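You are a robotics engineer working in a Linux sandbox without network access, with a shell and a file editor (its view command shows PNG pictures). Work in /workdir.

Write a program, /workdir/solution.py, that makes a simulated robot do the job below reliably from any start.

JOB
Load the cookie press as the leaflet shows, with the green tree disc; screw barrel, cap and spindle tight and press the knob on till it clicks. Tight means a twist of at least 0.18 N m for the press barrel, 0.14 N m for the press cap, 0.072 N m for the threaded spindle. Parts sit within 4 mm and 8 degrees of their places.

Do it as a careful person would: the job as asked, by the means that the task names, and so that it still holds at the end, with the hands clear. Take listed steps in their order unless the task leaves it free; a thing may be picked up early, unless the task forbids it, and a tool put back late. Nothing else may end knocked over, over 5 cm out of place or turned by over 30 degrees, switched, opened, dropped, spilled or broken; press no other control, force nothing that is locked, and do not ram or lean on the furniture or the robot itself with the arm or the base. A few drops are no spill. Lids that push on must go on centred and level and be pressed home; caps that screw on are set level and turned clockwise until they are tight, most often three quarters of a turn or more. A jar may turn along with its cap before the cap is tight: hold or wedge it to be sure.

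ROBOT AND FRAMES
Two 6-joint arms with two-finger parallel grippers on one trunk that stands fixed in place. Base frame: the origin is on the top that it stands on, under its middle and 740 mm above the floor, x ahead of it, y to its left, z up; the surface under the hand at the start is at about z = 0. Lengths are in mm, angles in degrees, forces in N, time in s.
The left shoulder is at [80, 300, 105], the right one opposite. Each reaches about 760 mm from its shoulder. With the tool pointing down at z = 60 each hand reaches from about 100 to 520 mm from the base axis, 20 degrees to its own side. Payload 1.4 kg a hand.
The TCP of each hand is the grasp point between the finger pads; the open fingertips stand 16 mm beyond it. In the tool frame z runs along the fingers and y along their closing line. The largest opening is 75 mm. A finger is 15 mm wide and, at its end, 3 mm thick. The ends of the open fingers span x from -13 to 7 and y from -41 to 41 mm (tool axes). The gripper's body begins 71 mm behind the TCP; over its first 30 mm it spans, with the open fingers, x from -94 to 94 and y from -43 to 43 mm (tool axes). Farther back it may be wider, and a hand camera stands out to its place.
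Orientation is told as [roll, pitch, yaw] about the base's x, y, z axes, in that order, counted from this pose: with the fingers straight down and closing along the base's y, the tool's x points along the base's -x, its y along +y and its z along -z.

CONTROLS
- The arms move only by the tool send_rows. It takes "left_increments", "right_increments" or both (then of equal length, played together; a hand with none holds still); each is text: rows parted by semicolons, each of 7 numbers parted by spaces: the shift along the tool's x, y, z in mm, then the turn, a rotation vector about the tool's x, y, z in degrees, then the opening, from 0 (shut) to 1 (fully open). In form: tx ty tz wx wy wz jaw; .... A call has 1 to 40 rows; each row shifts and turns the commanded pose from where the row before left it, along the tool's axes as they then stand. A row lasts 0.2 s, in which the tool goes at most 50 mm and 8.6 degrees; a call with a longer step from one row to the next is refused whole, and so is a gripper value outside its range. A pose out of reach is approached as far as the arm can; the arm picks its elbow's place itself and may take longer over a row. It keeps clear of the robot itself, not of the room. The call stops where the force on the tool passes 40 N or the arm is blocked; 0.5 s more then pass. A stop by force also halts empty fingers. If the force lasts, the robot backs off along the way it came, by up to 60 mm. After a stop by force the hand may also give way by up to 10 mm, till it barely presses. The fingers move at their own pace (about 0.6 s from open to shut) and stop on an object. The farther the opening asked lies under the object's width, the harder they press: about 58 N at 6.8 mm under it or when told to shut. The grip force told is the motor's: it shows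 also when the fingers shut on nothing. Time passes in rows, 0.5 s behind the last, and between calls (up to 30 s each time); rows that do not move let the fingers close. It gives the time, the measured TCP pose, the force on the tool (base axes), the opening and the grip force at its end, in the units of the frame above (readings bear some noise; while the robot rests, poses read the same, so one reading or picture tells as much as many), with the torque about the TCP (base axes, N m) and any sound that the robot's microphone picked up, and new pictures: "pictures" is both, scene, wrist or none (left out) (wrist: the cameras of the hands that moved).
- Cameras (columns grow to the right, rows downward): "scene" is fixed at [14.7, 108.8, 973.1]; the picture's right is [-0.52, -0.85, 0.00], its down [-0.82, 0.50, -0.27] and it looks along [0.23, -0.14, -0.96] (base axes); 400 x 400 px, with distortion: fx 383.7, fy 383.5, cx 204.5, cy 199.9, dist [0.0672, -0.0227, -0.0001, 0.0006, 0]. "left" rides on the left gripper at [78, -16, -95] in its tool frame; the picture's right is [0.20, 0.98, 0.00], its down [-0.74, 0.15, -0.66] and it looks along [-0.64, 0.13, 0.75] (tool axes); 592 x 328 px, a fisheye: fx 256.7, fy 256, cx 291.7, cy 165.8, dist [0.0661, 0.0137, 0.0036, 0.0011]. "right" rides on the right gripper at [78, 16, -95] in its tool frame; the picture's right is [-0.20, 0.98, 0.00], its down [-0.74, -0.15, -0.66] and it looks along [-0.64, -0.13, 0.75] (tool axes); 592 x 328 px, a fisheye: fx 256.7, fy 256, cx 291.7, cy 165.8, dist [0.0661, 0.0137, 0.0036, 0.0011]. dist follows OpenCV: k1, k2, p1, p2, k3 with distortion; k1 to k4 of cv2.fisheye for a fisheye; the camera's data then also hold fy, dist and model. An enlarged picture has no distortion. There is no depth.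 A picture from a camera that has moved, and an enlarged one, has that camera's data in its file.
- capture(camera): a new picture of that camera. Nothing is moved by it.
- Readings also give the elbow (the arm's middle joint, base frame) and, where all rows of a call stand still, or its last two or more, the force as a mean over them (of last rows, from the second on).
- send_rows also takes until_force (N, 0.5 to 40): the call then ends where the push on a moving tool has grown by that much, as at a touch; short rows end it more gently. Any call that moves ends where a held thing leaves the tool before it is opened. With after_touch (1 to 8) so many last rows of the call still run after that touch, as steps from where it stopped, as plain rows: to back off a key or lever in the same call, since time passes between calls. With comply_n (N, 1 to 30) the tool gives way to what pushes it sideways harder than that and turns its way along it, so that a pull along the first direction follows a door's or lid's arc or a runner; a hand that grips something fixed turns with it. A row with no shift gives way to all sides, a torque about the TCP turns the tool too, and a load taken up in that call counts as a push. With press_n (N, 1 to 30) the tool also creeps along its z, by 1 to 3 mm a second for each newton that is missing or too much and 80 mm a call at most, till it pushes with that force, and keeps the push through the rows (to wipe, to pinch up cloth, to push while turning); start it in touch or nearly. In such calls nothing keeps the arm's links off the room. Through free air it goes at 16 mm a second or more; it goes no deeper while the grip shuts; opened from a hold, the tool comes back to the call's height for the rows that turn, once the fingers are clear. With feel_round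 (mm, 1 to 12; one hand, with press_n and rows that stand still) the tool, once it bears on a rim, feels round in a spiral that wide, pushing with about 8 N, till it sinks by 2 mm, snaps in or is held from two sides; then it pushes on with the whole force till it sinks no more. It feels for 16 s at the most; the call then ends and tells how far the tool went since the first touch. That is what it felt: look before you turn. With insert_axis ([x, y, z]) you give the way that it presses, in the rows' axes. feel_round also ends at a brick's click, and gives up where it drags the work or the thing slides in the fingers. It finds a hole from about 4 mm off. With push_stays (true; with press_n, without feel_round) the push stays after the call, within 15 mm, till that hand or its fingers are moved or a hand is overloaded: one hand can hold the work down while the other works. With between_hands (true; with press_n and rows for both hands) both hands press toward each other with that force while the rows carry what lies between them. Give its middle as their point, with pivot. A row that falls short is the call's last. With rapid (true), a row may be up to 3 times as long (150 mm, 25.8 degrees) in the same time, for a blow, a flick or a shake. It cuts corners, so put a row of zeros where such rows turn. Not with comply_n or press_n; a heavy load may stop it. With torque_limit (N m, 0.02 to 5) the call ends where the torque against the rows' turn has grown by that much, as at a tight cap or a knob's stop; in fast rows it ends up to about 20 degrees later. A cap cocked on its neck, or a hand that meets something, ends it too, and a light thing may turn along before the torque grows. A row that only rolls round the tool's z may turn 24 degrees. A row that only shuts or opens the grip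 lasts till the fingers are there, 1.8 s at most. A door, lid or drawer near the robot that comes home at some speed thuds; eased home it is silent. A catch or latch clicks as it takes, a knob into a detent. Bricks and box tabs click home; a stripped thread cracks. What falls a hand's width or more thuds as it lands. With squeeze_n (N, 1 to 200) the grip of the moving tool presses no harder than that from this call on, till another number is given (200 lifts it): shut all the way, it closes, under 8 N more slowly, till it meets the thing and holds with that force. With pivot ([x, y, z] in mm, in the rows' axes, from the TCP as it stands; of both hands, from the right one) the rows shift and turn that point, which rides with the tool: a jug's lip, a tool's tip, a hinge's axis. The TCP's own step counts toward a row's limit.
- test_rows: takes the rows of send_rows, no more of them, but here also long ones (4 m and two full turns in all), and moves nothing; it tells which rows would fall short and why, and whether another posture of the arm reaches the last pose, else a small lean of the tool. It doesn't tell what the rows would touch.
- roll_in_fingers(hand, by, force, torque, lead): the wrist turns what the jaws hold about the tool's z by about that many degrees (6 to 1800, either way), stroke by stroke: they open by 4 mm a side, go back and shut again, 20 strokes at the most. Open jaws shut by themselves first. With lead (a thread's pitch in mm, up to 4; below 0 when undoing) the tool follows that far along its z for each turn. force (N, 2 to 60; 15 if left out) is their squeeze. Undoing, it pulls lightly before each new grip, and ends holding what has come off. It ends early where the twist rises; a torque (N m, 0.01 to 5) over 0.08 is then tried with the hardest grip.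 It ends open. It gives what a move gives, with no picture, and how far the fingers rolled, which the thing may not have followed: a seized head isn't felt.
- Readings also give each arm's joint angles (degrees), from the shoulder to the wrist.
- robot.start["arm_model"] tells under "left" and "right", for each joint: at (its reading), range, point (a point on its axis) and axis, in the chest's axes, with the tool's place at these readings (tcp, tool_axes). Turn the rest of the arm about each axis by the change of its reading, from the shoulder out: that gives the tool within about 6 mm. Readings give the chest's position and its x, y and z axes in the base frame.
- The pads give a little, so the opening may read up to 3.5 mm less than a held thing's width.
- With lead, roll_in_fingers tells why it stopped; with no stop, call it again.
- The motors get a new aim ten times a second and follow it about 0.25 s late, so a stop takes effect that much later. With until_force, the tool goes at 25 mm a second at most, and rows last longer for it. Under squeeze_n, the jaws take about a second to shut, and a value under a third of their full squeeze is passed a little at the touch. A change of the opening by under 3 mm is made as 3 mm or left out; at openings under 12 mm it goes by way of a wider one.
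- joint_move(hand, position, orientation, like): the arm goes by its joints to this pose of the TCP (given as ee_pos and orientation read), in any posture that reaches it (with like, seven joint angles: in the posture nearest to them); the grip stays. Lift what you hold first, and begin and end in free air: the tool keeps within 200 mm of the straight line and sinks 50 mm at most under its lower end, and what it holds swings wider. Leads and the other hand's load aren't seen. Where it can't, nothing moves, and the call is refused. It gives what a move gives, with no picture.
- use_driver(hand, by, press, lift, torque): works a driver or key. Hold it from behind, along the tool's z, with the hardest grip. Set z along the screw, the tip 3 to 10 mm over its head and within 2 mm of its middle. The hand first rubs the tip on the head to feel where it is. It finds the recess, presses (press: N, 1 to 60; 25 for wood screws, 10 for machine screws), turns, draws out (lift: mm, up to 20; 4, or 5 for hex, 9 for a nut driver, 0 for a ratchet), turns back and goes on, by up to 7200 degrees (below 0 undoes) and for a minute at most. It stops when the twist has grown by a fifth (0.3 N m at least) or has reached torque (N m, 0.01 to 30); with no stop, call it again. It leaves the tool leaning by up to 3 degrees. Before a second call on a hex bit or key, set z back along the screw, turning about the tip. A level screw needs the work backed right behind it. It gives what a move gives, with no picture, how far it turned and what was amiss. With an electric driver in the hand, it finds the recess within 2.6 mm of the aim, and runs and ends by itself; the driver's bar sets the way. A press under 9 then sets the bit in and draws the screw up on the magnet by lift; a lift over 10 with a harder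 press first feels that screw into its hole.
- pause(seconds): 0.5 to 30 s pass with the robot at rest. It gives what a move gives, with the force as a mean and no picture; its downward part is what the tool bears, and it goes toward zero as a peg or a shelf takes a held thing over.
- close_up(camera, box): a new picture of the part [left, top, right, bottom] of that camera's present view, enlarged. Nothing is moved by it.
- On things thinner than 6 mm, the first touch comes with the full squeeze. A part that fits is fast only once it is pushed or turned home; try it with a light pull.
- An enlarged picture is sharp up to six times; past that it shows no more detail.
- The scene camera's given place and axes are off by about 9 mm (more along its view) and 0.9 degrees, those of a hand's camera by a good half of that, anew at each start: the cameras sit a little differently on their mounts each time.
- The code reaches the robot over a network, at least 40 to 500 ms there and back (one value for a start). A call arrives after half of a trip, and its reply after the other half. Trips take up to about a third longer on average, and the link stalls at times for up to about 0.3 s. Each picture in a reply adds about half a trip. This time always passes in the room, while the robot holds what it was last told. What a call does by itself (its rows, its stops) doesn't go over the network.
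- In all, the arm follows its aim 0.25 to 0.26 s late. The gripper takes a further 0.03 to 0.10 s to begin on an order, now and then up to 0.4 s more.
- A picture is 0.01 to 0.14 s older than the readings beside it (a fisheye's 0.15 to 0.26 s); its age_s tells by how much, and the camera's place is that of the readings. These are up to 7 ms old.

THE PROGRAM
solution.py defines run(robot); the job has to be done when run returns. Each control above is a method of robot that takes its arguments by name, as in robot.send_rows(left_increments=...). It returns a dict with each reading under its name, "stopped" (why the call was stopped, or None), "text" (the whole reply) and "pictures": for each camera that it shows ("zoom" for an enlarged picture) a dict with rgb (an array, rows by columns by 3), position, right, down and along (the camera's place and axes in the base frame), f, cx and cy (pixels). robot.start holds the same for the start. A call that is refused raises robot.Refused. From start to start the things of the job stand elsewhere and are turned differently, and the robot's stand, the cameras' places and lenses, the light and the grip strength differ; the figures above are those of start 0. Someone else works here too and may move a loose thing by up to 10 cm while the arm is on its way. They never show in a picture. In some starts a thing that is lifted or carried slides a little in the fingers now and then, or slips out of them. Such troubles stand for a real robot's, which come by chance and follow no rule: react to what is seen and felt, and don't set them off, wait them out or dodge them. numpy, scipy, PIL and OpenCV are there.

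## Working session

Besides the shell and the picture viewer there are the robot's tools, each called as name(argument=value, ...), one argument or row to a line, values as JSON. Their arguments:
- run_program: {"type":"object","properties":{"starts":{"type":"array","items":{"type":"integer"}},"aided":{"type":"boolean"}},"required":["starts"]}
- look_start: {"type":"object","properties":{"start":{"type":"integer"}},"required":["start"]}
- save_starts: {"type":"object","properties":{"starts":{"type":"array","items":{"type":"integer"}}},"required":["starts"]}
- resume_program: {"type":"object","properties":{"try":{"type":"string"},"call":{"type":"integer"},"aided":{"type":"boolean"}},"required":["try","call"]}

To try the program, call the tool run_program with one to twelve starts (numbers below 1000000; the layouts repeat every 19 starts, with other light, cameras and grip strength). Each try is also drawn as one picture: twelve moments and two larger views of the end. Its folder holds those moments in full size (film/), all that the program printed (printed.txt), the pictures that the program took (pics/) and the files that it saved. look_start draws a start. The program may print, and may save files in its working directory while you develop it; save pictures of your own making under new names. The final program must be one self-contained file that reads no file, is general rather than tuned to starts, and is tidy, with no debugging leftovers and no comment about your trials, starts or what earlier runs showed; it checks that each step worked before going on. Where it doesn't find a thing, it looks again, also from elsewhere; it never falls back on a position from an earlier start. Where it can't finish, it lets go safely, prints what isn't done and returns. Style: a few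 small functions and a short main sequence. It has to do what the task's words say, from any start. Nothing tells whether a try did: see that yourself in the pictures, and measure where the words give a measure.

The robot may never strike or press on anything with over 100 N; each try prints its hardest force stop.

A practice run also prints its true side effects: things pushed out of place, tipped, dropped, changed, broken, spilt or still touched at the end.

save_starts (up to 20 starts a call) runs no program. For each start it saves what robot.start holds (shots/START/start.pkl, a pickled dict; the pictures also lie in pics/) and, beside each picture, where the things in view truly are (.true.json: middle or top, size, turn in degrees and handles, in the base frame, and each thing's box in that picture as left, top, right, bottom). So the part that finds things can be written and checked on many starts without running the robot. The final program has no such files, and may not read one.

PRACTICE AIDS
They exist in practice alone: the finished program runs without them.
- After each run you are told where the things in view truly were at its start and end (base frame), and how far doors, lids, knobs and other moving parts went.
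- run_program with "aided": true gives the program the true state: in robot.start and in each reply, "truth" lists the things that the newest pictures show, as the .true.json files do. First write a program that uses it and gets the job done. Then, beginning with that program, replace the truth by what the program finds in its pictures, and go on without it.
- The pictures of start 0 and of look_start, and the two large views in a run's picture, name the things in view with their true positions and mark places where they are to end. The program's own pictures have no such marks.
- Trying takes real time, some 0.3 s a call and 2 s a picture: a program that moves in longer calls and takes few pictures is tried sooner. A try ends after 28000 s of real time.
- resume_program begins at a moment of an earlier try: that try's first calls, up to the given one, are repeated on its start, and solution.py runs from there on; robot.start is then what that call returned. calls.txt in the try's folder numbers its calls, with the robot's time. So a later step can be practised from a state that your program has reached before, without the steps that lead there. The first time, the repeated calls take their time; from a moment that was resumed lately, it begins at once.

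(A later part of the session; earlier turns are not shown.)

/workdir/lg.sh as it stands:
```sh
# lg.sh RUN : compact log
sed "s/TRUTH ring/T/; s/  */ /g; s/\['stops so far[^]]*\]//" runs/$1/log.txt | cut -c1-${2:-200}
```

```bash
cd /workdir; cat harness.py; cat ed.py mont.py; cat dry.py
```

```text
"""dev wrapper round core.run: logs steps, fits and truth"""
from off import *
import builtins
def install(robot,pics=True):
    st=types.SimpleNamespace(n=0,table=None,arms=None)
    def T(n):
        t=robot.truth
        if n not in t or 'ring' not in t: return ''
        r=np.array(t['ring']['centre'],float); c=np.array(t[n]['centre'],float)
        return f"| T {c-r*[1,1,0] if norm((c-r)[:2])<30 and n!='ring' else c} t{t[n]['tilt']:.0f} y{t[n]['yaw']:.0f}"
    plain=core.sight; pm=core.match; last=[]
    def match(*a):
        m=pm(*a); last.append(round(float(m),2)); return m
    core.match=match
    def sight(parts,view,shift,tilt,pivot,others,*more):
        p=parts[0]; c0=p.middle; a0=p.axis; last.clear(); ok=plain(parts,view,shift,tilt,pivot,others,*more); st.n+=1; name=f'f{robot.n:03d}_{st.n:03d}_{p.name}'
        if pics: cv2.imwrite(name+'.jpg',draw(view,parts,others=others),[1,85])
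        log('  fit',name,'' if ok else 'FAILED',last,'at',np.round(p.at(0),1),'moved',np.round(p.middle-c0,1),'tilt',round(angle(p.axis,UP),1),'by',round(angle(p.axis,a0),1),T(p.name)); return ok
    core.sight=sight
    def wrap(name,before=None,after=None):
        f=getattr(core,name)
        def g(*a,**k):
            if before: log('>>',name,robot.n,before(*a,**k))
            r=f(*a,**k)
            if after: log('<<',name,after(r,*a,**k))
            return r
        setattr(core,name,g)
    pitch=lambda h:round(np.degrees(np.arctan2(-h[0,2],-h[2,2])))
    wrap('stance',None,lambda r,*a:f'{r.arm.name} score {r.score:.1f} pitch {pitch(r.hold)}')
    wrap('sweep',None,lambda r,*a:f'{r[0].name} pitch {pitch(r[1])} start {r[2]} span {r[3]}')
    wrap('astray',None,lambda r,tb,p,h:f'{np.round(r,1)} {T(p.name)}')
    wrap('stroke',None,lambda r,arm,ax,h,s,sp,th,tw:f'{s-r:.0f} deg {np.array(tw[-6:])} F {arm.force} {T("ring")}')
    wrap('search',lambda a,t,n,k:n)
    wrap('put_in',lambda a:a.load.name)
    def chart(r,tb,views,*a):
        pickle.dump(([freeze(v) for v in views],robot.start,tb),open(f'survey{robot.n}.pkl','wb'))
        return ' '.join(f'{n} {np.round(p.middle)} t{angle(p.axis,UP):.0f}' for n,p in tb.parts.items())
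    wrap('chart',None,chart); wrap('find',None,lambda r,t,p,*a:f'{p.name} {r:.2f}')
    def begin(arms,tb,part):
        if pics: mark(robot,arms,tb,'at_'+part.name)
        return part.name.upper()+f' cpu {time.process_time():.0f}'
    wrap('assemble',begin,lambda r,a,t,p:T(p.name))
    def pr(*a): builtins.print(*a); log('!!',*a)
    core.print=pr
def mark(robot,arms,tb,name):
    keep=[(a.robot,a.reply) for a in arms]
    for a in arms: a.robot=None; a.reply=None
    pickle.dump((arms,tb,robot.n,robot.truth),open(f'{name}.pkl','wb'))
    for a,k in zip(arms,keep): a.robot,a.reply=k
def dev_run(robot):
    robot=Spy(robot); install(robot)
    try: core.run(robot)
    except Exception: log(traceback.format_exc()); print(traceback.format_exc()[-900:])
    log('END',robot.n,robot.clock,f'cpu {time.process_time():.0f}')
def dev_resume(robot,path,step,last='knob'):
    robot=Spy(robot); arms,tb,robot.n,robot.truth=pickle.load(open(f'/workdir/runs/{path}/at_{step}.pkl','rb')); install(robot)
    for a in arms: a.robot=robot
    try:
        for n in STEPS[STEPS.index(step):STEPS.index(last)+1]: core.assemble(arms,tb,tb.parts[n])
        park(arms)
    except Exception: log(traceback.format_exc()); print(traceback.format_exc()[-900:])
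def sub(path,*pairs):
    path='/workdir/src/'+path; s=open(path).read()
    for a,b in zip(pairs[::2],pairs[1::2]):
        assert s.count(a)==1,(path,s.count(a),a)
        s=s.replace(a,b)
    open(path,'w').write(s)
import sys, cv2, numpy as np
def mont(files, out, cols=3, scale=1.0):
    ims=[cv2.imread(f) if isinstance(f,str) else f for f in files]
    ims=[cv2.resize(i,None,fx=scale,fy=scale,interpolation=cv2.INTER_CUBIC if scale>1 else cv2.INTER_AREA) for i in ims]
    h=max(i.shape[0] for i in ims); w=max(i.shape[1] for i in ims)
    rows=(len(ims)+cols-1)//cols
    M=np.zeros((rows*h,cols*w,3),np.uint8)
    for k,i in enumerate(ims):
        M[k//cols*h:k//cols*h+i.shape[0],k%cols*w:k%cols*w+i.shape[1]]=i
        if isinstance(files[k],str):
            cv2.putText(M,files[k].split('/')[-1][:-4],(k%cols*w+3,k//cols*h+12),cv2.FONT_HERSHEY_SIMPLEX,0.4,(0,255,255),1)
    cv2.imwrite(out,M)
if __name__=='__main__':
    mont(sys.argv[4:],sys.argv[1],int(sys.argv[2]),float(sys.argv[3]))
def scatter(series,title='',size=(250,220),ylim=None):
    im=np.full((size[1],size[0],3),255,np.uint8); A=np.concatenate([np.c_[x,y] for x,y in series]); lo=A.min(0); hi=A.max(0)+1e-6
    if ylim: lo[1],hi[1]=ylim
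    f=lambda x,y:(int(10+(x-lo[0])/(hi[0]-lo[0])*(size[0]-20)),int(size[1]-10-(y-lo[1])/(hi[1]-lo[1])*(size[1]-30)))
    cv2.line(im,f(lo[0],0),f(hi[0],0),(200,200,200)); cv2.line(im,f(0,lo[1]),f(0,hi[1]),(200,200,200))
    for (x,y),c in zip(series,[(255,0,0),(0,150,0),(0,0,255),(0,0,0),(200,0,200),(0,150,200)]*3):
        for a,b in zip(x,y): cv2.circle(im,f(a,b),2,c,-1)
    cv2.putText(im,f'{title} x{lo[0]:.2f}..{hi[0]:.2f} y{lo[1]:.2f}..{hi[1]:.2f}',(2,12),0,0.35,(0,0,0)); return im
"""python dry.py N.. : blind dry run of core.run on detected tables"""
from off import *
import importlib, harness, dev
src=open('/workdir/fake.py').read(); exec(src[src.index('class Fake'):src.index('import off\n_resume')])
class Blind(Fake):
    width=40
    def send_rows(s,**kw):
        r=Fake.send_rows(s,**kw)
        for h in('left','right'):
            if h+'_increments' in kw:
                o=float(kw[h+'_increments'].split()[-1])*75; s.r[h+'_grip_width']=o if o>0 else s.width
        s.r['text']='snap'; return dict(s.r)
    def capture(s,camera):
        p=s.close_up(camera,[0,0,10,10])['pictures']['zoom']; return dict(pictures={camera:dict(s.start['pictures'][camera],**{k:p[k] for k in('position','right','down','along')})})
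n=int(sys.argv[1]); d=f'/workdir/tmp/fake_start{n}'; os.makedirs(d,exist_ok=True); os.chdir(d)
f=Blind(n); cal,_=calibrated(n); det=pickle.load(open(f'/workdir/tmp/table{n}.pkl','rb'))[0]
if n==18: ref=Table(); ref_table(n,ref); det.parts['piston']=ref.parts['piston']
def calibrate(arms,views):
    for a,c in zip(arms,cal): a.offsets,a.mount=c.offsets,c.mount; a.note(a.reading)
    log('views',len(views))
def find(table,part,views,votes): part.frame=det.parts[part.name].frame; return 1
core.calibrate=calibrate; core.find_leaflet=lambda v:det.leaflet; core.find=find; core.colour_votes=lambda *a:None; core.sight=lambda *a:True; core.green_share=lambda v,p:float(np.ptp(p[:,0])<45)
now=[None]; asm=core.assemble
def assemble(arms,tb,p): now[:]=[p,tb]; f.width=girth(p,GRIPS[p.name].height)-1; asm(arms,tb,p)
core.assemble=assemble; core.is_tight=lambda tw,th:len(tw)>2 and now[0].at(0)[2]-now[1].press[0].at(0)[2]-PLACES[now[0].name].seat<0.3
t=time.time(); robot=Spy(f); harness.install(robot,False); core.run(robot); dev.F.flush()
L=open('log.txt').read().split('\n')
print(n,robot.n,'calls',round(f.r['clock']),'s cpu',round(time.time()-t),*[l for l in L if l.startswith('views')],*[l.split()[2][0]+l.split()[4]+'/'+l.split()[6] for l in L if l.startswith('<< stance')],*[l.split()[2][0]+l.split()[4]+':'+l.split()[8] for l in L if l.startswith('<< sweep')])
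```

run_program(
  starts=[2,9,11],
  aided=true,
)

```text
start 2: the program ran to its end; ended at 1118 s after 647 calls; force stops 0; side effects: none; picture: runs/024_start2/film.png
truly, at the start (base frame, mm): press nose ring middle [235.0, -29.0, 11.0], turned -80.0 degrees; tree disc middle [235.0, 160.0, 23.0], turned -90.0 degrees; chilled dough log middle [335.0, 205.0, 47.0], turned -90.0 degrees; piston middle [186.0, -138.0, 19.0], turned 134.0 degrees; press barrel middle [351.0, 135.0, 32.0], turned 89.0 degrees; press cap middle [356.0, -181.0, 21.0], turned -130.0 degrees; threaded spindle middle [327.0, -247.0, 62.0], turned -89.0 degrees; press knob middle [245.0, -216.0, 18.0], turned -45.0 degrees; parts board middle [275.0, -198.0, 18.0], turned -89.0 degrees; star disc middle [235.0, 222.0, 23.0], turned -90.0 degrees; disc board middle [290.0, 160.0, 11.0], turned -90.0 degrees; cross disc middle [235.0, 98.0, 23.0], turned -90.0 degrees; leaflet middle [534.0, -17.0, 133.0], turned -94.0 degrees
truly, at the end (base frame, mm): press nose ring middle [214.0, -40.0, 11.0], turned 49.0 degrees; tree disc middle [214.0, -40.0, 11.0], turned 21.0 degrees; chilled dough log middle [213.0, -40.0, 52.0], turned 22.0 degrees; piston middle [214.0, -40.0, 103.0], turned 33.0 degrees; press barrel middle [214.0, -40.0, 65.0], turned -84.0 degrees; press cap middle [214.0, -40.0, 119.0], turned -104.0 degrees; threaded spindle middle [214.0, -40.0, 166.0], turned 173.0 degrees; press knob middle [214.0, -40.0, 218.0], turned 33.0 degrees; star disc middle [235.0, 222.0, 23.0], turned -90.0 degrees; parts board middle [275.0, -198.0, 18.0], turned -89.0 degrees; disc board middle [290.0, 160.0, 11.0], turned -90.0 degrees; cross disc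 middle [235.0, 98.0, 23.0], turned -90.0 degrees
barrel: the press is not where it should be
The press is loaded, tight and has its knob on.

start 9: the program ran to its end; ended at 1625 s after 919 calls; force stops 0; side effects: none; picture: runs/024_start9/film.png
truly, at the start (base frame, mm): press nose ring middle [195.0, 18.0, 11.0], turned -109.0 degrees; tree disc middle [179.0, 210.0, 23.0], turned -88.0 degrees; chilled dough log middle [296.0, 227.0, 47.0], turned 63.0 degrees; piston middle [290.0, -140.0, 19.0], turned -76.0 degrees; press barrel middle [267.0, 150.0, 32.0], turned 123.0 degrees; press cap middle [327.0, -52.0, 18.0], turned -114.0 degrees; threaded spindle middle [290.0, -200.0, 62.0], turned -90.0 degrees; press knob middle [157.0, -159.0, 18.0], turned 84.0 degrees; disc board middle [234.0, 212.0, 11.0], turned -88.0 degrees; star disc middle [177.0, 272.0, 23.0], turned -88.0 degrees; cross disc middle [181.0, 148.0, 23.0], turned -88.0 degrees; parts board middle [240.0, -150.0, 18.0], turned -90.0 degrees; leaflet middle [489.0, 26.0, 133.0], turned -86.0 degrees
truly, at the end (base frame, mm): press nose ring middle [105.0, -75.0, 11.0], turned 165.0 degrees; tree disc middle [106.0, -75.0, 11.0], turned 139.0 degrees; press barrel middle [105.0, -75.0, 65.0], turned 38.0 degrees; press cap middle [105.0, -75.0, 118.0], turned 34.0 degrees; threaded spindle middle [105.0, -75.0, 165.0], turned -130.0 degrees; press knob middle [105.0, -75.0, 218.0], turned 48.0 degrees; star disc middle [170.0, 269.0, 23.0], turned -88.0 degrees; disc board middle [234.0, 212.0, 11.0], turned -88.0 degrees; cross disc middle [180.0, 148.0, 23.0], turned -88.0 degrees; parts board middle [242.0, -162.0, 18.0], turned -86.0 degrees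; leaflet middle [489.0, 26.0, 133.0], turned -86.0 degrees
barrel: the left arm finds no free way
barrel: the left arm was stopped (out of reach)
barrel: the barrel doesn't get tight
knob: the knob sits -6 mm high and 1 degrees askew
knob: the knob is not where it should be
knob: the press is not where it should be
knob: the press is not where it should be
knob: the knob doesn't go in
knob: the press is not where it should be
Stopped: gave up on the knob. Not done: knob.

start 11: the program ran to its end; ended at 853 s after 449 calls; force stops 0; side effects: none; picture: runs/024_start11/film.png
truly, at the start (base frame, mm): press nose ring middle [231.0, 2.0, 11.0], turned -69.0 degrees; tree disc middle [235.0, 160.0, 23.0], turned -90.0 degrees; chilled dough log middle [346.0, 193.0, 47.0], turned 10.0 degrees; piston middle [268.0, -185.0, 19.0], turned 37.0 degrees; press barrel middle [398.0, 26.0, 24.0], turned -23.0 degrees; press cap middle [362.0, -121.0, 21.0], turned -22.0 degrees; threaded spindle middle [340.0, -250.0, 62.0], turned -90.0 degrees; press knob middle [240.0, -250.0, 18.0], turned -90.0 degrees; parts board middle [290.0, -200.0, 18.0], turned -90.0 degrees; star disc middle [235.0, 222.0, 23.0], turned -90.0 degrees; disc board middle [290.0, 160.0, 11.0], turned -90.0 degrees; leaflet middle [545.0, -93.0, 133.0], turned -85.0 degrees; cross disc middle [235.0, 98.0, 23.0], turned -90.0 degrees; brown carton left top flap middle [370.0, 460.0, -187.0], turned to 0.0 degrees (shut 90.0, open 0.0); brown carton left wall middle [285.0, 460.0, -187.0], turned to 2.0 degrees (shut 90.0, open 0.0)
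truly, at the end (base frame, mm): press nose ring middle [219.0, -8.0, 11.0], turned -137.0 degrees; tree disc middle [219.0, -8.0, 11.0], turned -113.0 degrees; chilled dough log middle [218.0, -9.0, 52.0], turned 129.0 degrees; piston middle [218.0, -9.0, 103.0], turned -79.0 degrees; press barrel middle [218.0, -9.0, 65.0], turned 177.0 degrees; press cap middle [218.0, -9.0, 118.0], turned -102.0 degrees; threaded spindle middle [218.0, -9.0, 165.0], turned -69.0 degrees; press knob middle [218.0, -9.0, 218.0], turned -120.0 degrees; star disc middle [235.0, 222.0, 23.0], turned -90.0 degrees; parts board middle [290.0, -200.0, 18.0], turned -90.0 degrees; disc board middle [290.0, 160.0, 11.0], turned -90.0 degrees; cross disc middle [235.0, 98.0, 23.0], turned -90.0 degrees; leaflet middle [545.0, -93.0, 133.0], turned -85.0 degrees; brown carton left wall middle [285.0, 460.0, -187.0], turned to 2.0 degrees (shut 90.0, open 0.0); brown carton left top flap middle [370.0, 460.0, -187.0], turned to 0.0 degrees (shut 90.0, open 0.0)
truly, parts that move: brown carton left top flap turns from 90 (shut) to 0 (open) degrees: 0 at the start, 0 to 0 on the way, 0 at the end; brown carton left wall turns from 90 (shut) to 0 (open) degrees: 2 at the start, 2 to 2 on the way, 2 at the end
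The press is loaded, tight and has its knob on.
```

```bash
cd /workdir; sh lg.sh 024_start9 170 | grep -v "^ #" | head -150
```

```text
<< find disc 0.20
<< find cross disc 0.15
<< find star disc 0.22
<< find knob 0.21
<< find cap 0.28
<< find ring 0.19
<< find dough 0.36
<< find barrel 0.24
<< find piston 0.25
<< find spindle 0.33
<< chart disc [169. 212. 27.] t3 cross disc [173. 151. 27.] t2 star disc [166. 273. 26.] t3 knob [ 158. -155. 22.] t3 cap [323. -43. 19.] t12 ring [190. 22. 14.] t0 dough
>> assemble 36 DISC cpu 31
<< stance left score 16.0 pitch 12
 fit f039_001_disc [0.53, 0.53] at [168.9 212.6 24.3] moved [-0.4 0.4 -1.3] tilt 0.7 by 2.3 | T [179. 210. 23.] t0 y-88
 fit f046_002_disc [0.62, 0.62] at [167. 213.1 74. ] moved [ 0.7 -1.1 0.2] tilt 0.7 by 0.5 | T [176. 211. 73.] t0 y-88
>> put_in 46 disc
 fit f048_003_disc [0.56, 0.57] at [188.9 20.2 45.5] moved [-0.1 -0.1 -0. ] tilt 0.1 by 0.1 | T [-3. 1. 45.] t1 y176
 fit f048_004_ring [0.53, 0.53] at [190.7 18.6 2.4] moved [ 0.7 -3.4 -0.8] tilt 0.4 by 0.4 | T [195. 18. 11.] t0 y-109
 fit f053_005_disc [0.51, 0.51] at [190.5 18.4 30.6] moved [-0.2 0.3 0.3] tilt 0.2 by 0.2 | T [-2. -2. 29.] t1 y176
 fit f053_006_ring [0.48, 0.48] at [192.2 19.7 2.6] moved [1.4 1. 0.2] tilt 0.4 by 0.4 | T [195. 18. 11.] t0 y-109
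<< astray [ 2.3 28. 0.2] | T [-2. -2. 29.] t1 y176
 fit f058_007_disc [0.53, 0.53] at [192.5 19. 31.4] moved [ 0. -0. -0.] tilt 0.0 by 0.0 | T [ 0. -2. 30.] t1 y176
 fit f058_008_ring [0.52, 0.52] at [192.3 20. 3.1] moved [0.1 0.3 0.5] tilt 0.4 by 0.4 | T [195. 18. 11.] t0 y-109
<< astray [ 1. 28.4 0. ] | T [ 0. -2. 30.] t1 y176
 fit f064_009_disc [0.54, 0.54] at [192.5 18.9 31.5] moved [-0. 0. 0.1] tilt 0.1 by 0.1 | T [ 0. -2. 30.] t1 y176
 fit f064_010_ring [0.52, 0.52] at [192.7 19.8 2.7] moved [ 0.3 -0.2 -0.3] tilt 0.3 by 0.3 | T [195. 18. 11.] t0 y-109
<< astray [ 1.1 28.8 0.1] | T [ 0. -2. 30.] t1 y176
 fit f070_011_disc [0.52, 0.52] at [192.5 19.4 31.1] moved [0. 0. 0.] tilt 0.2 by 0.1 | T [ 0. -1. 29.] t1 y176
 fit f070_012_ring [0.5, 0.5] at [192.2 19.7 3.1] moved [-0.5 -0.2 0.4] tilt 0.4 by 0.4 | T [195. 18. 11.] t0 y-109
<< astray [ 0.4 28. 0.2] | T [ 0. -1. 29.] t1 y176
 fit f073_013_ring [0.49, 0.49] at [190.6 19.1 3.5] moved [-1.7 -0.7 0.4] tilt 0.2 by 0.2 | T [195. 18. 11.] t0 y-109
<< astray [0. 0. 0.] | T [ 0. -1. 11.] t0 y176
<< assemble | T [ 0. -1. 11.] t0 y176
>> assemble 73 BARREL cpu 35
<< stance left score 15.5 pitch 63
 fit f075_014_barrel [0.41, 0.41] at [301.5 185.5 31. ] moved [ 2.8 -3.5 -1.8] tilt 89.7 by 0.5 | T [270. 147. 32.] t90 y-51
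 fit f080_015_barrel [0.45, 0.33] at [303.4 185.3 82. ] moved [ 1.8 1.3 -0.1] tilt 91.2 by 1.6 | T [270. 146. 81.] t90 y-51
>> put_in 80 barrel
 fit f082_016_barrel [0.45, 0.46] at [189.7 19.9 43.2] moved [ 0.2 -0.1 -0.2] tilt 0.4 by 0.6 | T [-4. 0. 93.] t178 y144
 fit f082_017_ring [0.32, 0.31] at [190.1 19.6 3.4] moved [-0.6 0.5 -0.1] tilt 0.2 by 0.2 | T [195. 18. 11.] t0 y-109
 fit f088_018_barrel [0.45, 0.45] at [190.3 16.4 34.5] moved [ 0.2 -0.1 0.1] tilt 0.6 by 0.1 | T [-4. -2. 84.] t178 y144
 fit f088_019_ring [0.42, 0.42] at [191.3 19.5 3.1] moved [ 1.2 -0.1 -0.3] tilt 0.4 by 0.4 | T [195. 18. 11.] t0 y-109
<< astray [ 3.3 31.4 0.6] | T [-4. -2. 84.] t178 y144
 fit f094_020_barrel [0.47, 0.46] at [190.1 20.4 29.8] moved [-0.1 0.1 -0. ] tilt 0.3 by 0.0 | T [-4. 1. 80.] t178 y144
 fit f094_021_ring [0.49, 0.48] at [191.3 19.7 2.7] moved [-0.1 0.1 -0.4] tilt 0.3 by 0.3 | T [195. 18. 11.] t0 y-109
<< astray [ 1.4 27.1 0.3] | T [-4. 1. 80.] t178 y144
 fit f098_022_barrel [0.47, 0.48] at [191. 19.8 31.4] moved [-0.1 0. -0. ] tilt 0.2 by 0.2 | T [-4. 0. 81.] t178 y144
 fit f098_023_ring [0.48, 0.49] at [192.2 20.2 3.1] moved [0.9 0.4 0.4] tilt 0.4 by 0.4 | T [195. 18. 11.] t0 y-109
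<< astray [ 1.4 28.3 0.2] | T [-4. 0. 81.] t178 y144
 fit f102_024_barrel [0.47, 0.48] at [192.2 20.4 31.9] moved [ 0.1 -0. -0. ] tilt 0.2 by 0.1 | T [-3. 1. 82.] t178 y144
 fit f102_025_ring [0.48, 0.47] at [191.6 20.1 3. ] moved [-0.7 -0.1 -0.2] tilt 0.4 by 0.4 | T [195. 18. 11.] t0 y-109
<< astray [ 0.6 28.9 0.2] | T [-3. 1. 82.] t178 y144
 fit f104_026_barrel [0.44, 0.46] at [190.7 20.7 16.3] moved [-1.1 0.5 -1. ] tilt 0.5 by 0.5 | T [-2. 1. 67.] t178 y144
 fit f104_027_ring [0.42, 0.42] at [190.3 20.6 3. ] moved [-1.4 0.5 -0. ] tilt 0.3 by 0.3 | T [194. 18. 11.] t0 y-109
<< astray [ 0.3 -4.2 0.5] | T [-2. 1. 67.] t178 y144
 fit f107_028_ring [0.44, 0.44] at [189.3 20.6 3.2] moved [-1. -0. 0.2] tilt 0.4 by 0.4 | T [194. 18. 11.] t0 y-109
 fit f107_029_barrel [0.41, 0.41] at [190. 20.4 14.1] moved [ 1.9 -0.4 -6.6] tilt 1.4 by 1.4 | T [ 0. 1. 65.] t180 y144
<< astray [ 0.7 -6.5 1.4] | T [ 0. 1. 65.] t180 y144
<< sweep left pitch 12 start 9.0 span 150
!! barrel: the left arm finds no free way
<< sweep left pitch 12 start 9.0 span 150
 fit f112_030_barrel [0.46, 0.45] at [189.8 21.8 13.1] moved [ 0.4 1.9 -1.1] tilt 2.1 by 0.8 | T [ 0. 1. 65.] t180 y144
 fit f112_031_ring [0.32, 0.32] at [190.5 21.6 3. ] moved [-1.2 -0.7 -0.2] tilt 0.0 by 0.0 | T [194. 18. 11.] t0 y-109
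<< astray [ 1.4 -2.3 0. ] | T [ 0. 1. 65.] t180 y144
<< stroke 150 deg [0.27 0.31 0.27 0.29 0.37 0.26] F [-0.9 -2.1 2.4] | T [184. 10. 11.] t0 y-176
 fit f127_032_barrel [0.48, 0.51] at [181.7 13.9 13.3] moved [-0.6 -0.5 1.5] tilt 1.7 by 1.7 | T [ 0. 1. 65.] t180 y-6
 fit f127_033_ring [0.36, 0.36] at [181.3 13.6 3.8] moved [-2. -0.6 0.8] tilt 0.1 by 0.1 | T [184. 10. 11.] t0 y-176
<< astray [ 2.1 -2.9 0. ] | T [ 0. 1. 65.] t180 y-6
<< stroke 150 deg [0.26 0.21 0.28 0.32 0.31 0.32] F [ 1.4 -1.8 6.9] | T [182. 9. 11.] t0 y147
 fit f141_034_barrel [0.49, 0.52] at [179.6 13. 14.1] moved [1.4 1.3 2.1] tilt 0.3 by 0.3 | T [ 0. 0. 65.] t180 y-156
 fit f141_035_ring [0.36, 0.36] at [179.1 12.3 4.2] moved [-0.8 -0.6 0.3] tilt 0.0 by 0.0 | T [182. 9. 11.] t0 y147
<< astray [ 1. -2.4 0. ] | T [ 0. 0. 65.] t180 y-156
<< stroke 150 deg [0.24 0.29 0.29 0.25 0.28 0.3 ] F [-0.1 -4.1 6.9] | T [170. 1. 11.] t0 y58
!! barrel: the left arm was stopped (out of reach)
<< sweep left pitch 12 start 6.0 span 150
 fit f158_036_barrel [0.38, 0.35] at [167.5 3.3 13.5] moved [-3.1 -2.9 0.6] tilt 0.4 by 0.4 | T [-1. 0. 65.] t180 y54
 fit f158_037_ring [0.35, 0.35] at [164.7 2.6 5.1] moved [-2.5 -0.8 0.9] tilt 0.0 by 0.0 | T [170. 1. 11.] t0 y58
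<< astray [ 2.6 -4. 0. ] | T [-1. 0. 65.] t180 y54
<< stroke 150 deg [0.21 0.32 0.26 0.24 0.3 0.3 ] F [-0.7 0.8 -0.1] | T [163. -10. 11.] t0 y-21
 fit f171_038_barrel [0.43, 0.44] at [161.9 -6.5 14.2] moved [-1.3 -2. 2. ] tilt 0.3 by 0.3 | T [ 0. 1. 65.] t180 y-93
 fit f171_039_ring [0.36, 0.36] at [160.9 -7.6 3.9] moved [-1.3 -1.1 -1.2] tilt 0.0 by 0.0 | T [163. -10. 11.] t0 y-21
<< astray [ 1.7 -2.1 0. ] | T [ 0. 1. 65.] t180 y-93
<< stroke 150 deg [0.22 0.23 0.29 0.26 0.27 0.26] F [-3.3 2.6 0.3] | T [161. -10. 11.] t0 y-44
 fit f184_040_barrel [0.42, 0.47] at [158.4 -6.8 13.9] moved [1.4 1.6 0.9] tilt 2.1 by 2.1 | T [ 0. 0. 65.] t180 y116
 fit f184_041_ring [0.36, 0.36] at [159. -7.4 3.7] moved [-1.2 -1. -0.2] tilt 0.1 by 0.1 | T [161. -10. 11.] t0 y-44
<< astray [ 1.6 -2.2 0. ] | T [ 0. 0. 65.] t180 y116
<< stroke 150 deg [0.2 0.3 0.39 0.27 0.29 0.3 ] F [-0.6 -2.9 5.5] | T [157. -13. 11.] t0 y-83
 fit f199_042_barrel [0.44, 0.48] at [155.8 -10.9 14. ] moved [1.6 0.7 1.3] tilt 1.7 by 1.7 | T [ 0. -1. 65.] t180 y-32
 fit f199_043_ring [0.38, 0.38] at [154.9 -10.6 4.5] moved [-2.5 0. 0.7] tilt 0.1 by 0.1 | T [157. -13. 11.] t0 y-83
<< astray [ 2.5 -2.9 0. ] | T [ 0. -1. 65.] t180 y-32
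<< stroke 150 deg [0.17 0.23 0.27 0.33 0.26 0.33] F [-1.7 4.8 0.7] | T [154. -17. 11.] t0 y-130
 fit f213_044_barrel [0.42, 0.46] at [152.4 -15.1 13.9] moved [1.7 0.6 1.2] tilt 1.8 by 1.8 | T [ 0. 0. 65.] t180 y178
 fit f213_045_ring [0.37, 0.37] at [152.2 -15.1 4.5] moved [-1.8 -0.3 0.1] tilt 0.1 by 0.1 | T [154. -17. 11.] t0 y-130
<< astray [ 1.9 -3. 0. ] | T [ 0. 0. 65.] t180 y178
<< stroke 150 deg [0.18 0.27 0.28 0.3 0.3 0.33] F [-1.4 1.3 3.1] | T [150. -21. 11.] t0 y-167
 fit f226_046_barrel [0.41, 0.45] at [148.1 -18.5 14.4] moved [1. 0.6 1.7] tilt 1.9 by 1.9 | T [ 0. 0. 65.] t180 y29
 fit f226_047_ring [0.35, 0.35] at [148.8 -18.9 4.5] moved [-1. -0.8 -0. ] tilt 0.0 by 0.0 | T [150. -21. 11.] t0 y-167
<< astray [ 1.3 -2.6 0. ] | T [ 0. 0. 65.] t180 y29
<< stroke 150 deg [0.27 0.26 0.3 0.38 0.33 0.31] F [ 0.3 -5.5 5.5] | T [144. -29. 11.] t0 y138
 fit f239_048_barrel [0.42, 0.45] at [143.2 -27.4 14.4] moved [ 1.8 -0.8 1.3] tilt 1.7 by 1.7 | T [ 0. -1. 65.] t180 y-120
 fit f239_049_ring [0.38, 0.38] at [143. -27.1 4.8] moved [-1.7 -0.1 0.3] tilt 0.0 by 0.0 | T [144. -29. 11.] t0 y138
<< astray [ 1.7 -2.8 0. ] | T [ 0. -1. 65.] t180 y-120
<< stroke 150 deg [0.3 0.2 0.26 0.33 0.31 0.28] F [-0.8 -4.5 8.9] | T [137. -33. 11.] t0 y80
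 fit f252_050_barrel [0.43, 0.43] at [136.2 -30.2 14.8] moved [-0.9 -0.7 1.7] tilt 0.3 by 0.3 | T [-1. 1. 65.] t180 y91
 fit f252_051_ring [0.36, 0.37] at [135.6 -31. 4.2] moved [-0.9 -0.7 -0.6] tilt 0.1 by 0.1 | T [137. -33. 11.] t0 y80
<< astray [ 1.2 -1.8 0. ] | T [-1. 1. 65.] t180 y91
<< stroke 150 deg [0.22 0.31 0.27 0.32 0.32 0.27] F [-1.6 5.5 -0.7] | T [132. -37. 11.] t0 y42
 fit f266_052_barrel [0.45, 0.49] at [132.1 -34. 14.5] moved [1.5 1.4 0.9] tilt 1.9 by 1.9 | T [ 0. 1. 65.] t180 y-59
 fit f266_053_ring [0.38, 0.38] at [131.5 -34.8 4.8] moved [-2.3 -1.1 0.5] tilt 0.1 by 0.1 | T [133. -37. 11.] t0 y42
<< astray [ 2.6 -2.7 0. ] | T [ 0. 1. 65.] t180 y-59
!! barrel: the barrel doesn't get tight
<< sweep left pitch 12 start -48.0 span 132
 fit f271_054_barrel [0.46, 0.46] at [131.4 -35.8 14.7] moved [-1.8 -1.7 0.2] tilt 0.8 by 0.8 | T [ 0. 1. 65.] t180 y-59
 fit f271_055_ring [0.34, 0.34] at [130.3 -35.7 5. ] moved [-1.7 -0.3 0.2] tilt 0.1 by 0.1 | T [133. -37. 11.] t0 y42
<< astray [ 1.7 -2.7 0. ] | T [ 0. 1. 65.] t180 y-59
<< stroke 132 deg [0.24 0.21 0.31 0.34 0.29 0.26] F [ 0.8 -6.2 3.2] | T [127. -39. 11.] t0 y1
 fit f284_056_barrel [0.49, 0.49] at [127.3 -39.4 15. ] moved [-1. -1.6 1.4] tilt 0.7 by 0.7 | T [ 0. 0. 65.] t180 y169
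 fit f284_057_ring [0.38, 0.38] at [126.4 -38.2 4.9] moved [-1.2 0.7 -0.1] tilt 0.1 by 0.1 | T [127. -39. 11.] t0 y1
<< astray [ 1.4 -2.3 0. ] | T [ 0. 0. 65.] t180 y169
<< stroke 132 deg [0.3 0.33 0.33 0.37 0.32 0.27] F [ 0.8 -4.6 4.9] | T [127. -41. 11.] t0 y-11
 fit f297_058_barrel [0.48, 0.48] at [126.9 -41.5 15.2] moved [ 1.4 -1.2 1.3] tilt 0.7 by 0.7 | T [ 0. -1. 65.] t180 y36
 fit f297_059_ring [0.37, 0.37] at [126. -40.6 4.9] moved [-1.3 0.6 -0.1] tilt 0.2 by 0.2 | T [127. -41. 11.] t0 y-11
<< astray [ 1.5 -2.1 0. ] | T [ 0. -1. 65.] t180 y36
<< stroke 110 deg [0.27 0.22 0.27 0.31 0.34 0.36] F [-0.6 2. 0.5] | T [122. -46. 11.] t0 y-43
 fit f309_060_barrel [0.48, 0.48] at [122.3 -46.1 15.3] moved [ 0.2 -1.4 1. ] tilt 0.7 by 0.7 | T [ 0. 0. 65.] t180 y-74
 fit f309_061_ring [0.37, 0.37] at [122.1 -45.1 5.4] moved [-0.7 0.6 0.6] tilt 0.1 by 0.1 | T [122. -46. 11.] t0 y-43
<< astray [ 0.9 -2.5 0. ] | T [ 0. 0. 65.] t180 y-74
<< assemble | T [ 0. 0. 65.] t180 y-74
>> assemble 310 DOUGH cpu 62
<< stance left score 15.5 pitch 28
 fit f312_062_dough [0.51, 0.51] at [287.6 231.8 9. ] moved [ 1.9 -0.3 0.4] tilt 0.7 by 0.4 | T [296. 227. 47.] t0 y63
 fit f320_063_dough [0.54, 0.54] at [286.5 233.2 58.5] moved [ 0.4 0.9 -0.5] tilt 0.9 by 0.4 | T [295. 228. 97.] t0 y63
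>> put_in 320 dough
 fit f323_064_dough [0.48, 0.48] at [120.2 -46. 142.7] moved [-0. 0.1 0. ] tilt 0.1 by 0.1 | T [ -4. 0. 179.] t1 y33
 fit f323_065_ring [0.37, 0.36] at [121.8 -47.8 2.4] moved [-0.2 -2.8 -3. ] tilt 0.5 by 0.5 | T [122. -46. 11.] t0 y-43
 fit f329_066_dough [0.5, 0.5] at [123.4 -48.8 124.7] moved [ 0. -0.1 -0.1] tilt 0.4 by 0.1 | T [ 0. -3. 160.] t1 y33
 fit f329_067_ring [0.41, 0.34] at [121.6 -47.3 3. ] moved [-1.2 0.7 0.6] tilt 0.6 by 0.6 | T [122. -46. 11.] t0 y-43
<< astray [ 1.2 121.8 0.4] | T [ 0. -3. 160.] t1 y33
 fit f335_068_dough [0.48, 0.48] at [123.6 -48.3 126.7] moved [0. 0.1 0. ] tilt 0.2 by 0.1 | T [ -1. -3. 162.] t1 y32
 fit f335_069_ring [0.4, 0.35] at [122. -47.2 3. ] moved [-0.5 0.5 -0. ] tilt 0.6 by 0.6 | T [122. -46. 11.] t0 y-43
<< astray [ 0.8 123.7 0.2] | T [ -1. -3. 162.] t1 y32
 fit f341_070_dough [0.49, 0.49] at [123.9 -48.5 126.3] moved [ 0. -0.1 -0. ] tilt 0.1 by 0.1 | T [ 0. -2. 162.] t1 y32
 fit f341_071_ring [0.41, 0.35] at [121.9 -47.3 2.7] moved [-1.1 0.3 -0.2] tilt 0.6 by 0.6 | T [122. -46. 11.] t0 y-43
<< astray [ 1.1 123.6 0.1] | T [ 0. -2. 162.] t1 y32
 fit f345_072_dough [0.5, 0.49] at [123.2 -48.7 125.9] moved [-0. -0.1 -0. ] tilt 0.2 by 0.1 | T [ -1. -2. 162.] t1 y32
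 fit f345_073_ring [0.39, 0.4] at [122. -47.8 2.9] moved [-1. -0.1 0.2] tilt 0.6 by 0.6 | T [122. -46. 11.] t0 y-43
<< astray [ 0.6 123. 0.2] | T [ -1. -2. 162.] t1 y32
 fit f347_074_dough [0.51, 0.51] at [124.2 -48.5 108.6] moved [ 0.1 -0.4 -0. ] tilt 0.5 by 0.3 | T [ 0. -1. 144.] t1 y33
 fit f347_075_ring [0.39, 0.39] at [122.4 -47.8 2.9] moved [-0.7 0.3 -0. ] tilt 0.6 by 0.6 | T [122. -46. 11.] t0 y-43
<< astray [0.7 0.8 0.5] | T [ 0. -1. 144.] t1 y33
```

View /workdir/runs/024_start9/film.png

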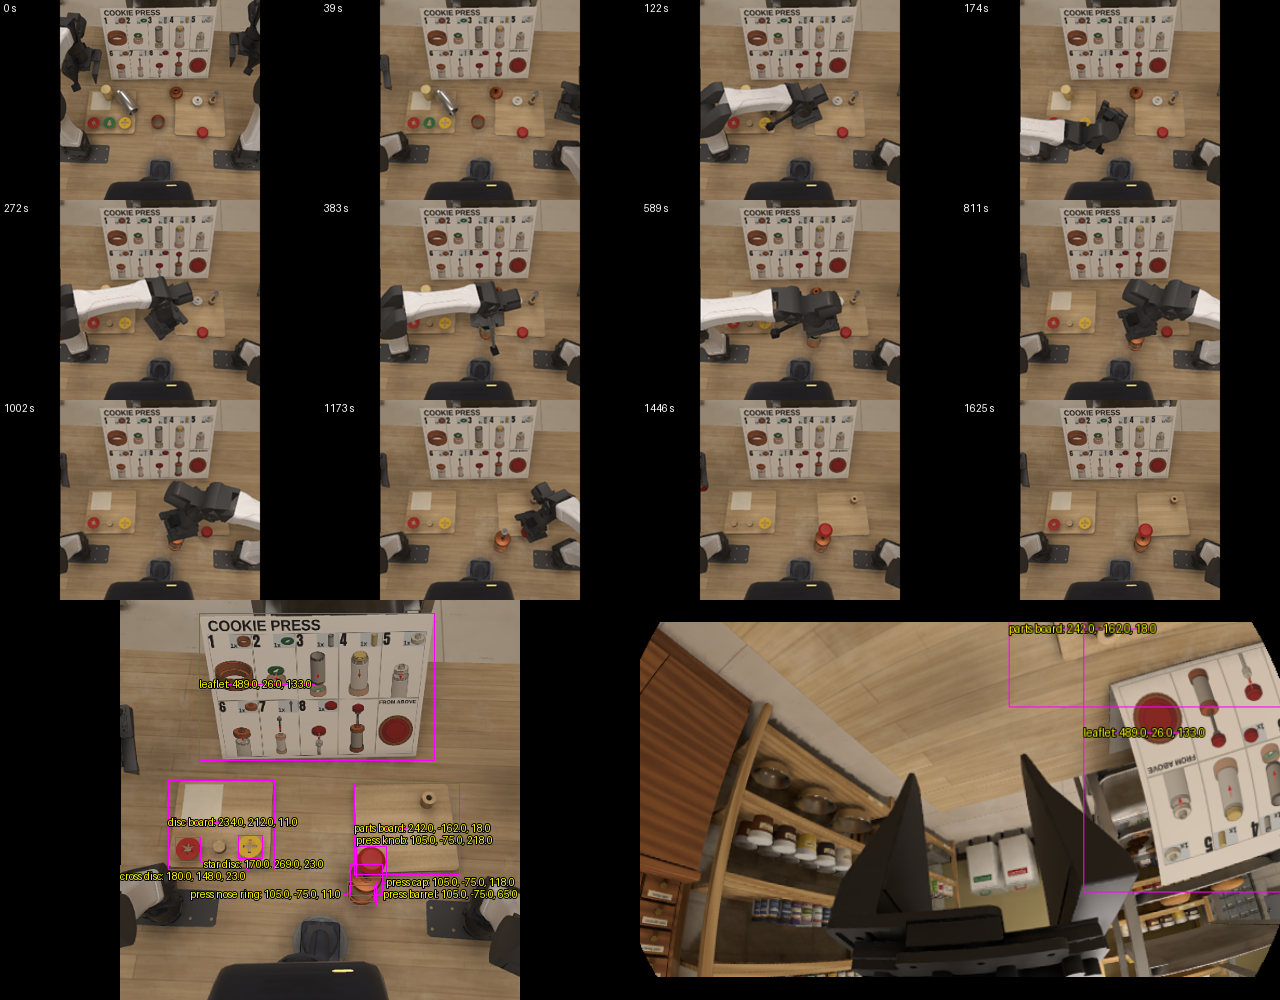

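```bash
cd /workdir; for s in 2 11; do echo == $s; sh lg.sh 024_start$s 170 | grep -v "^ #" | grep -E "assemble|stroke|!!|sweep|stance|astray" | sed -n '/BARREL/,/DOUGH/p'; done; echo == 9;  sh lg.sh 024_start9 170 | grep -v "^ #" | grep -E "assemble|stroke|!!|sweep|stance" | sed -n '/DOUGH/,$p'
```

```text
== 2
>> assemble 61 BARREL cpu 33
<< stance right score 13.3 pitch -55
<< stance right score 8.5 pitch -55
!! barrel: the press is not where it should be
<< astray [ 1.7 29.9 0.1] | T [-1. 1. 87.] t1 y-26
<< astray [ 0.8 29.9 0.3] | T [ 0. 1. 86.] t1 y-26
<< astray [ 1.1 28.2 0.3] | T [ 1. 0. 84.] t1 y-26
<< astray [ 0.4 29.7 0.5] | T [ 1. 0. 85.] t0 y-26
<< astray [ 0.7 -0.6 0.4] | T [ 0. 0. 71.] t0 y-26
<< astray [ 0.3 -1.4 1.1] | T [ 0. 0. 69.] t0 y-26
<< sweep right pitch 12 start 135.0 span 150
<< astray [0.9 2. 0. ] | T [ 0. 0. 69.] t0 y-26
<< stroke 150 deg [0.11 0.06 0.14 0.12 0.16 0.14] F [3. 4.5 0.7] | T [235. -30. 11.] t0 y-82
<< astray [0.9 2.4 0. ] | T [ 0. 0. 68.] t0 y-179
<< stroke 150 deg [0.12 0.08 0.1 0.16 0.12 0.13] F [4.9 4.7 2.3] | T [234. -30. 11.] t0 y-83
<< astray [0.9 1.2 0. ] | T [ 0. 0. 67.] t0 y30
<< stroke 150 deg [0.11 0.1 0.09 0.16 0.13 0.12] F [-2.6 -5.7 -0.6] | T [232. -31. 11.] t0 y-85
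<< astray [ 0.8 -1. 0. ] | T [ 0. 0. 66.] t0 y-117
<< stroke 150 deg [0.08 0.13 0.13 0.28 0.33 0.37] F [0.8 1.7 1.8] | T [228. -33. 11.] t0 y-136
<< astray [ 0.7 -1.4 0. ] | T [ 0. 0. 65.] t0 y91
<< assemble | T [ 0. 0. 65.] t0 y91
>> assemble 198 DOUGH cpu 81
== 11
>> assemble 51 BARREL cpu 39
<< stance right score 14.5 pitch -55
<< astray [ 2.7 30.8 0.1] | T [ 2. 0. 86.] t179 y133
<< astray [ 1.2 28.4 0.2] | T [ 0. 0. 84.] t180 y133
<< astray [ 2. 28.9 0.6] | T [ 0. 1. 84.] t179 y133
<< astray [ 0.9 27.2 0.2] | T [-1. 1. 83.] t179 y133
<< astray [ 1.2 -3.2 0.4] | T [-2. 0. 71.] t179 y133
<< astray [ 1.2 -7.7 1.7] | T [-1. 0. 65.] t180 y133
<< sweep right pitch 12 start 135.0 span 150
<< astray [ 1.3 -2.6 0. ] | T [-1. 0. 65.] t180 y133
<< stroke 125 deg [0.26 0.24 0.31 0.35 0.37] F [-0.3 0.6 0. ] | T [218. -4. 11.] t0 y-126
<< astray [ 1.6 -1.7 0. ] | T [ 1. 1. 65.] t180 y9
<< assemble | T [ 1. 1. 65.] t180 y9
>> assemble 104 DOUGH cpu 49
== 9
>> assemble 310 DOUGH cpu 62
<< stance left score 15.5 pitch 28
<< assemble | T [ 1. 0. 52.] t0 y32
>> assemble 351 PISTON cpu 69
<< stance right score 14.2 pitch 12
<< assemble | T [ -1. 0. 103.] t0 y-74
>> assemble 378 CAP cpu 77
<< stance right score 16.0 pitch 12
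<< sweep right pitch 12 start 162.0 span 144
<< stroke 144 deg [0.25 0.3 0.28 0.29 0.33 0.3 ] F [-1.5 -0.4 5. ] | T [111. -52. 11.] t0 y-122
<< assemble | T [ 0. 2. 118.] t0 y146
>> assemble 414 SPINDLE cpu 88
<< stance right score 15.4 pitch 30
<< stance right score 15.4 pitch 30
<< stroke 66 deg [0.1 0.1 0.13] F [0.3 4.5 3.2] | T [111. -52. 11.] t0 y-122
<< sweep right pitch 30 start 114.0 span 72
<< stroke 72 deg [0.11 0.09 0.08] F [1.2 2.2 5.6] | T [111. -52. 11.] t0 y-122
<< stroke 72 deg [0.11 0.09 0.08 0.12 0.09 0.08] F [0.1 2. 6. ] | T [111. -52. 11.] t0 y-122
<< stroke 72 deg [0.12 0.09 0.08 0.12 0.1 0.1 ] F [-1.7 -2. 0.4] | T [111. -52. 11.] t0 y-122
<< stroke 72 deg [0.12 0.1 0.1 0.11 0.1 0.06] F [ 0.2 -2. 0.4] | T [111. -52. 11.] t0 y-122
<< stroke 72 deg [0.11 0.1 0.06 0.12 0.06 0.11] F [ 0.5 -0.5 0.2] | T [111. -52. 11.] t0 y-122
<< stroke 72 deg [0.12 0.06 0.11 0.12 0.07 0.07] F [0.7 2.8 3.1] | T [111. -52. 11.] t0 y-122
<< stroke 72 deg [0.12 0.07 0.07 0.12 0.09 0.06] F [-2. -2.2 1.1] | T [111. -52. 11.] t0 y-122
<< stroke 72 deg [0.12 0.09 0.06 0.1 0.07 0.12] F [ 1. -3.6 -3. ] | T [111. -53. 11.] t0 y-122
<< stroke 72 deg [0.1 0.07 0.12 0.1 0.1 0.1 ] F [-0.3 2.2 4.3] | T [111. -53. 11.] t0 y-122
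<< stroke 72 deg [0.1 0.1 0.1 0.11 0.08 0.12] F [ 0.8 -1.4 -1.7] | T [111. -53. 11.] t0 y-122
<< stroke 72 deg [0.11 0.08 0.12 0.12 0.1 0.09] F [-1.2 -3.7 -3.7] | T [111. -53. 11.] t0 y-123
<< stroke 72 deg [0.12 0.1 0.09 0.09 0.08 0.08] F [ 0.4 -2.1 0.5] | T [111. -53. 11.] t0 y-123
<< stroke 72 deg [0.09 0.08 0.08 0.11 0.07 0.05] F [-0.3 -2.9 -1.6] | T [111. -53. 11.] t0 y-123
<< stroke 72 deg [0.11 0.07 0.05 0.09 0.05 0.09] F [-0.3 -4.4 -0.2] | T [111. -53. 11.] t0 y-123
<< stroke 72 deg [0.09 0.05 0.09 0.1 0.08 0.07] F [0.9 1.1 2.7] | T [111. -53. 11.] t0 y-123
<< stroke 72 deg [0.1 0.08 0.07 0.13 0.12 0.05] F [2.4 3.4 3.5] | T [111. -53. 11.] t0 y-123
<< stroke 72 deg [0.13 0.12 0.05 0.12 0.06 0.1 ] F [ 0. -1.9 0.2] | T [111. -53. 11.] t0 y-123
<< stroke 72 deg [0.12 0.06 0.1 0.1 0.06 0.1 ] F [ 1.4 -3.2 0.4] | T [111. -53. 11.] t0 y-123
<< stroke 72 deg [0.1 0.06 0.1 0.11 0.09 0.09] F [-0.2 -3.1 -0.2] | T [111. -53. 11.] t0 y-123
<< stroke 72 deg [0.11 0.09 0.09 0.22 0.18 0.25] F [-1.8 1.6 6.4] | T [108. -63. 11.] t0 y-157
<< stroke 48 deg [0.09 0.22 0.18 0.25 0.21 0.29] F [-1.3 -4.4 6.4] | T [106. -75. 11.] t0 y165
<< assemble | T [ -1. 1. 165.] t0 y-133
>> assemble 678 KNOB cpu 142
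<< stance right score 14.9 pitch 35
<< stance right score 13.9 pitch 35
!! knob: the knob sits -6 mm high and 1 degrees askew
<< stance left score 15.0 pitch 35
!! knob: the knob is not where it should be
<< stance left score 4.9 pitch -36
<< stance left score 7.1 pitch -45
<< stance left score 4.9 pitch -36
!! knob: the press is not where it should be
!! knob: the press is not where it should be
!! knob: the knob doesn't go in
!! knob: the press is not where it should be
!! Stopped: gave up on the knob. Not done: knob.
```

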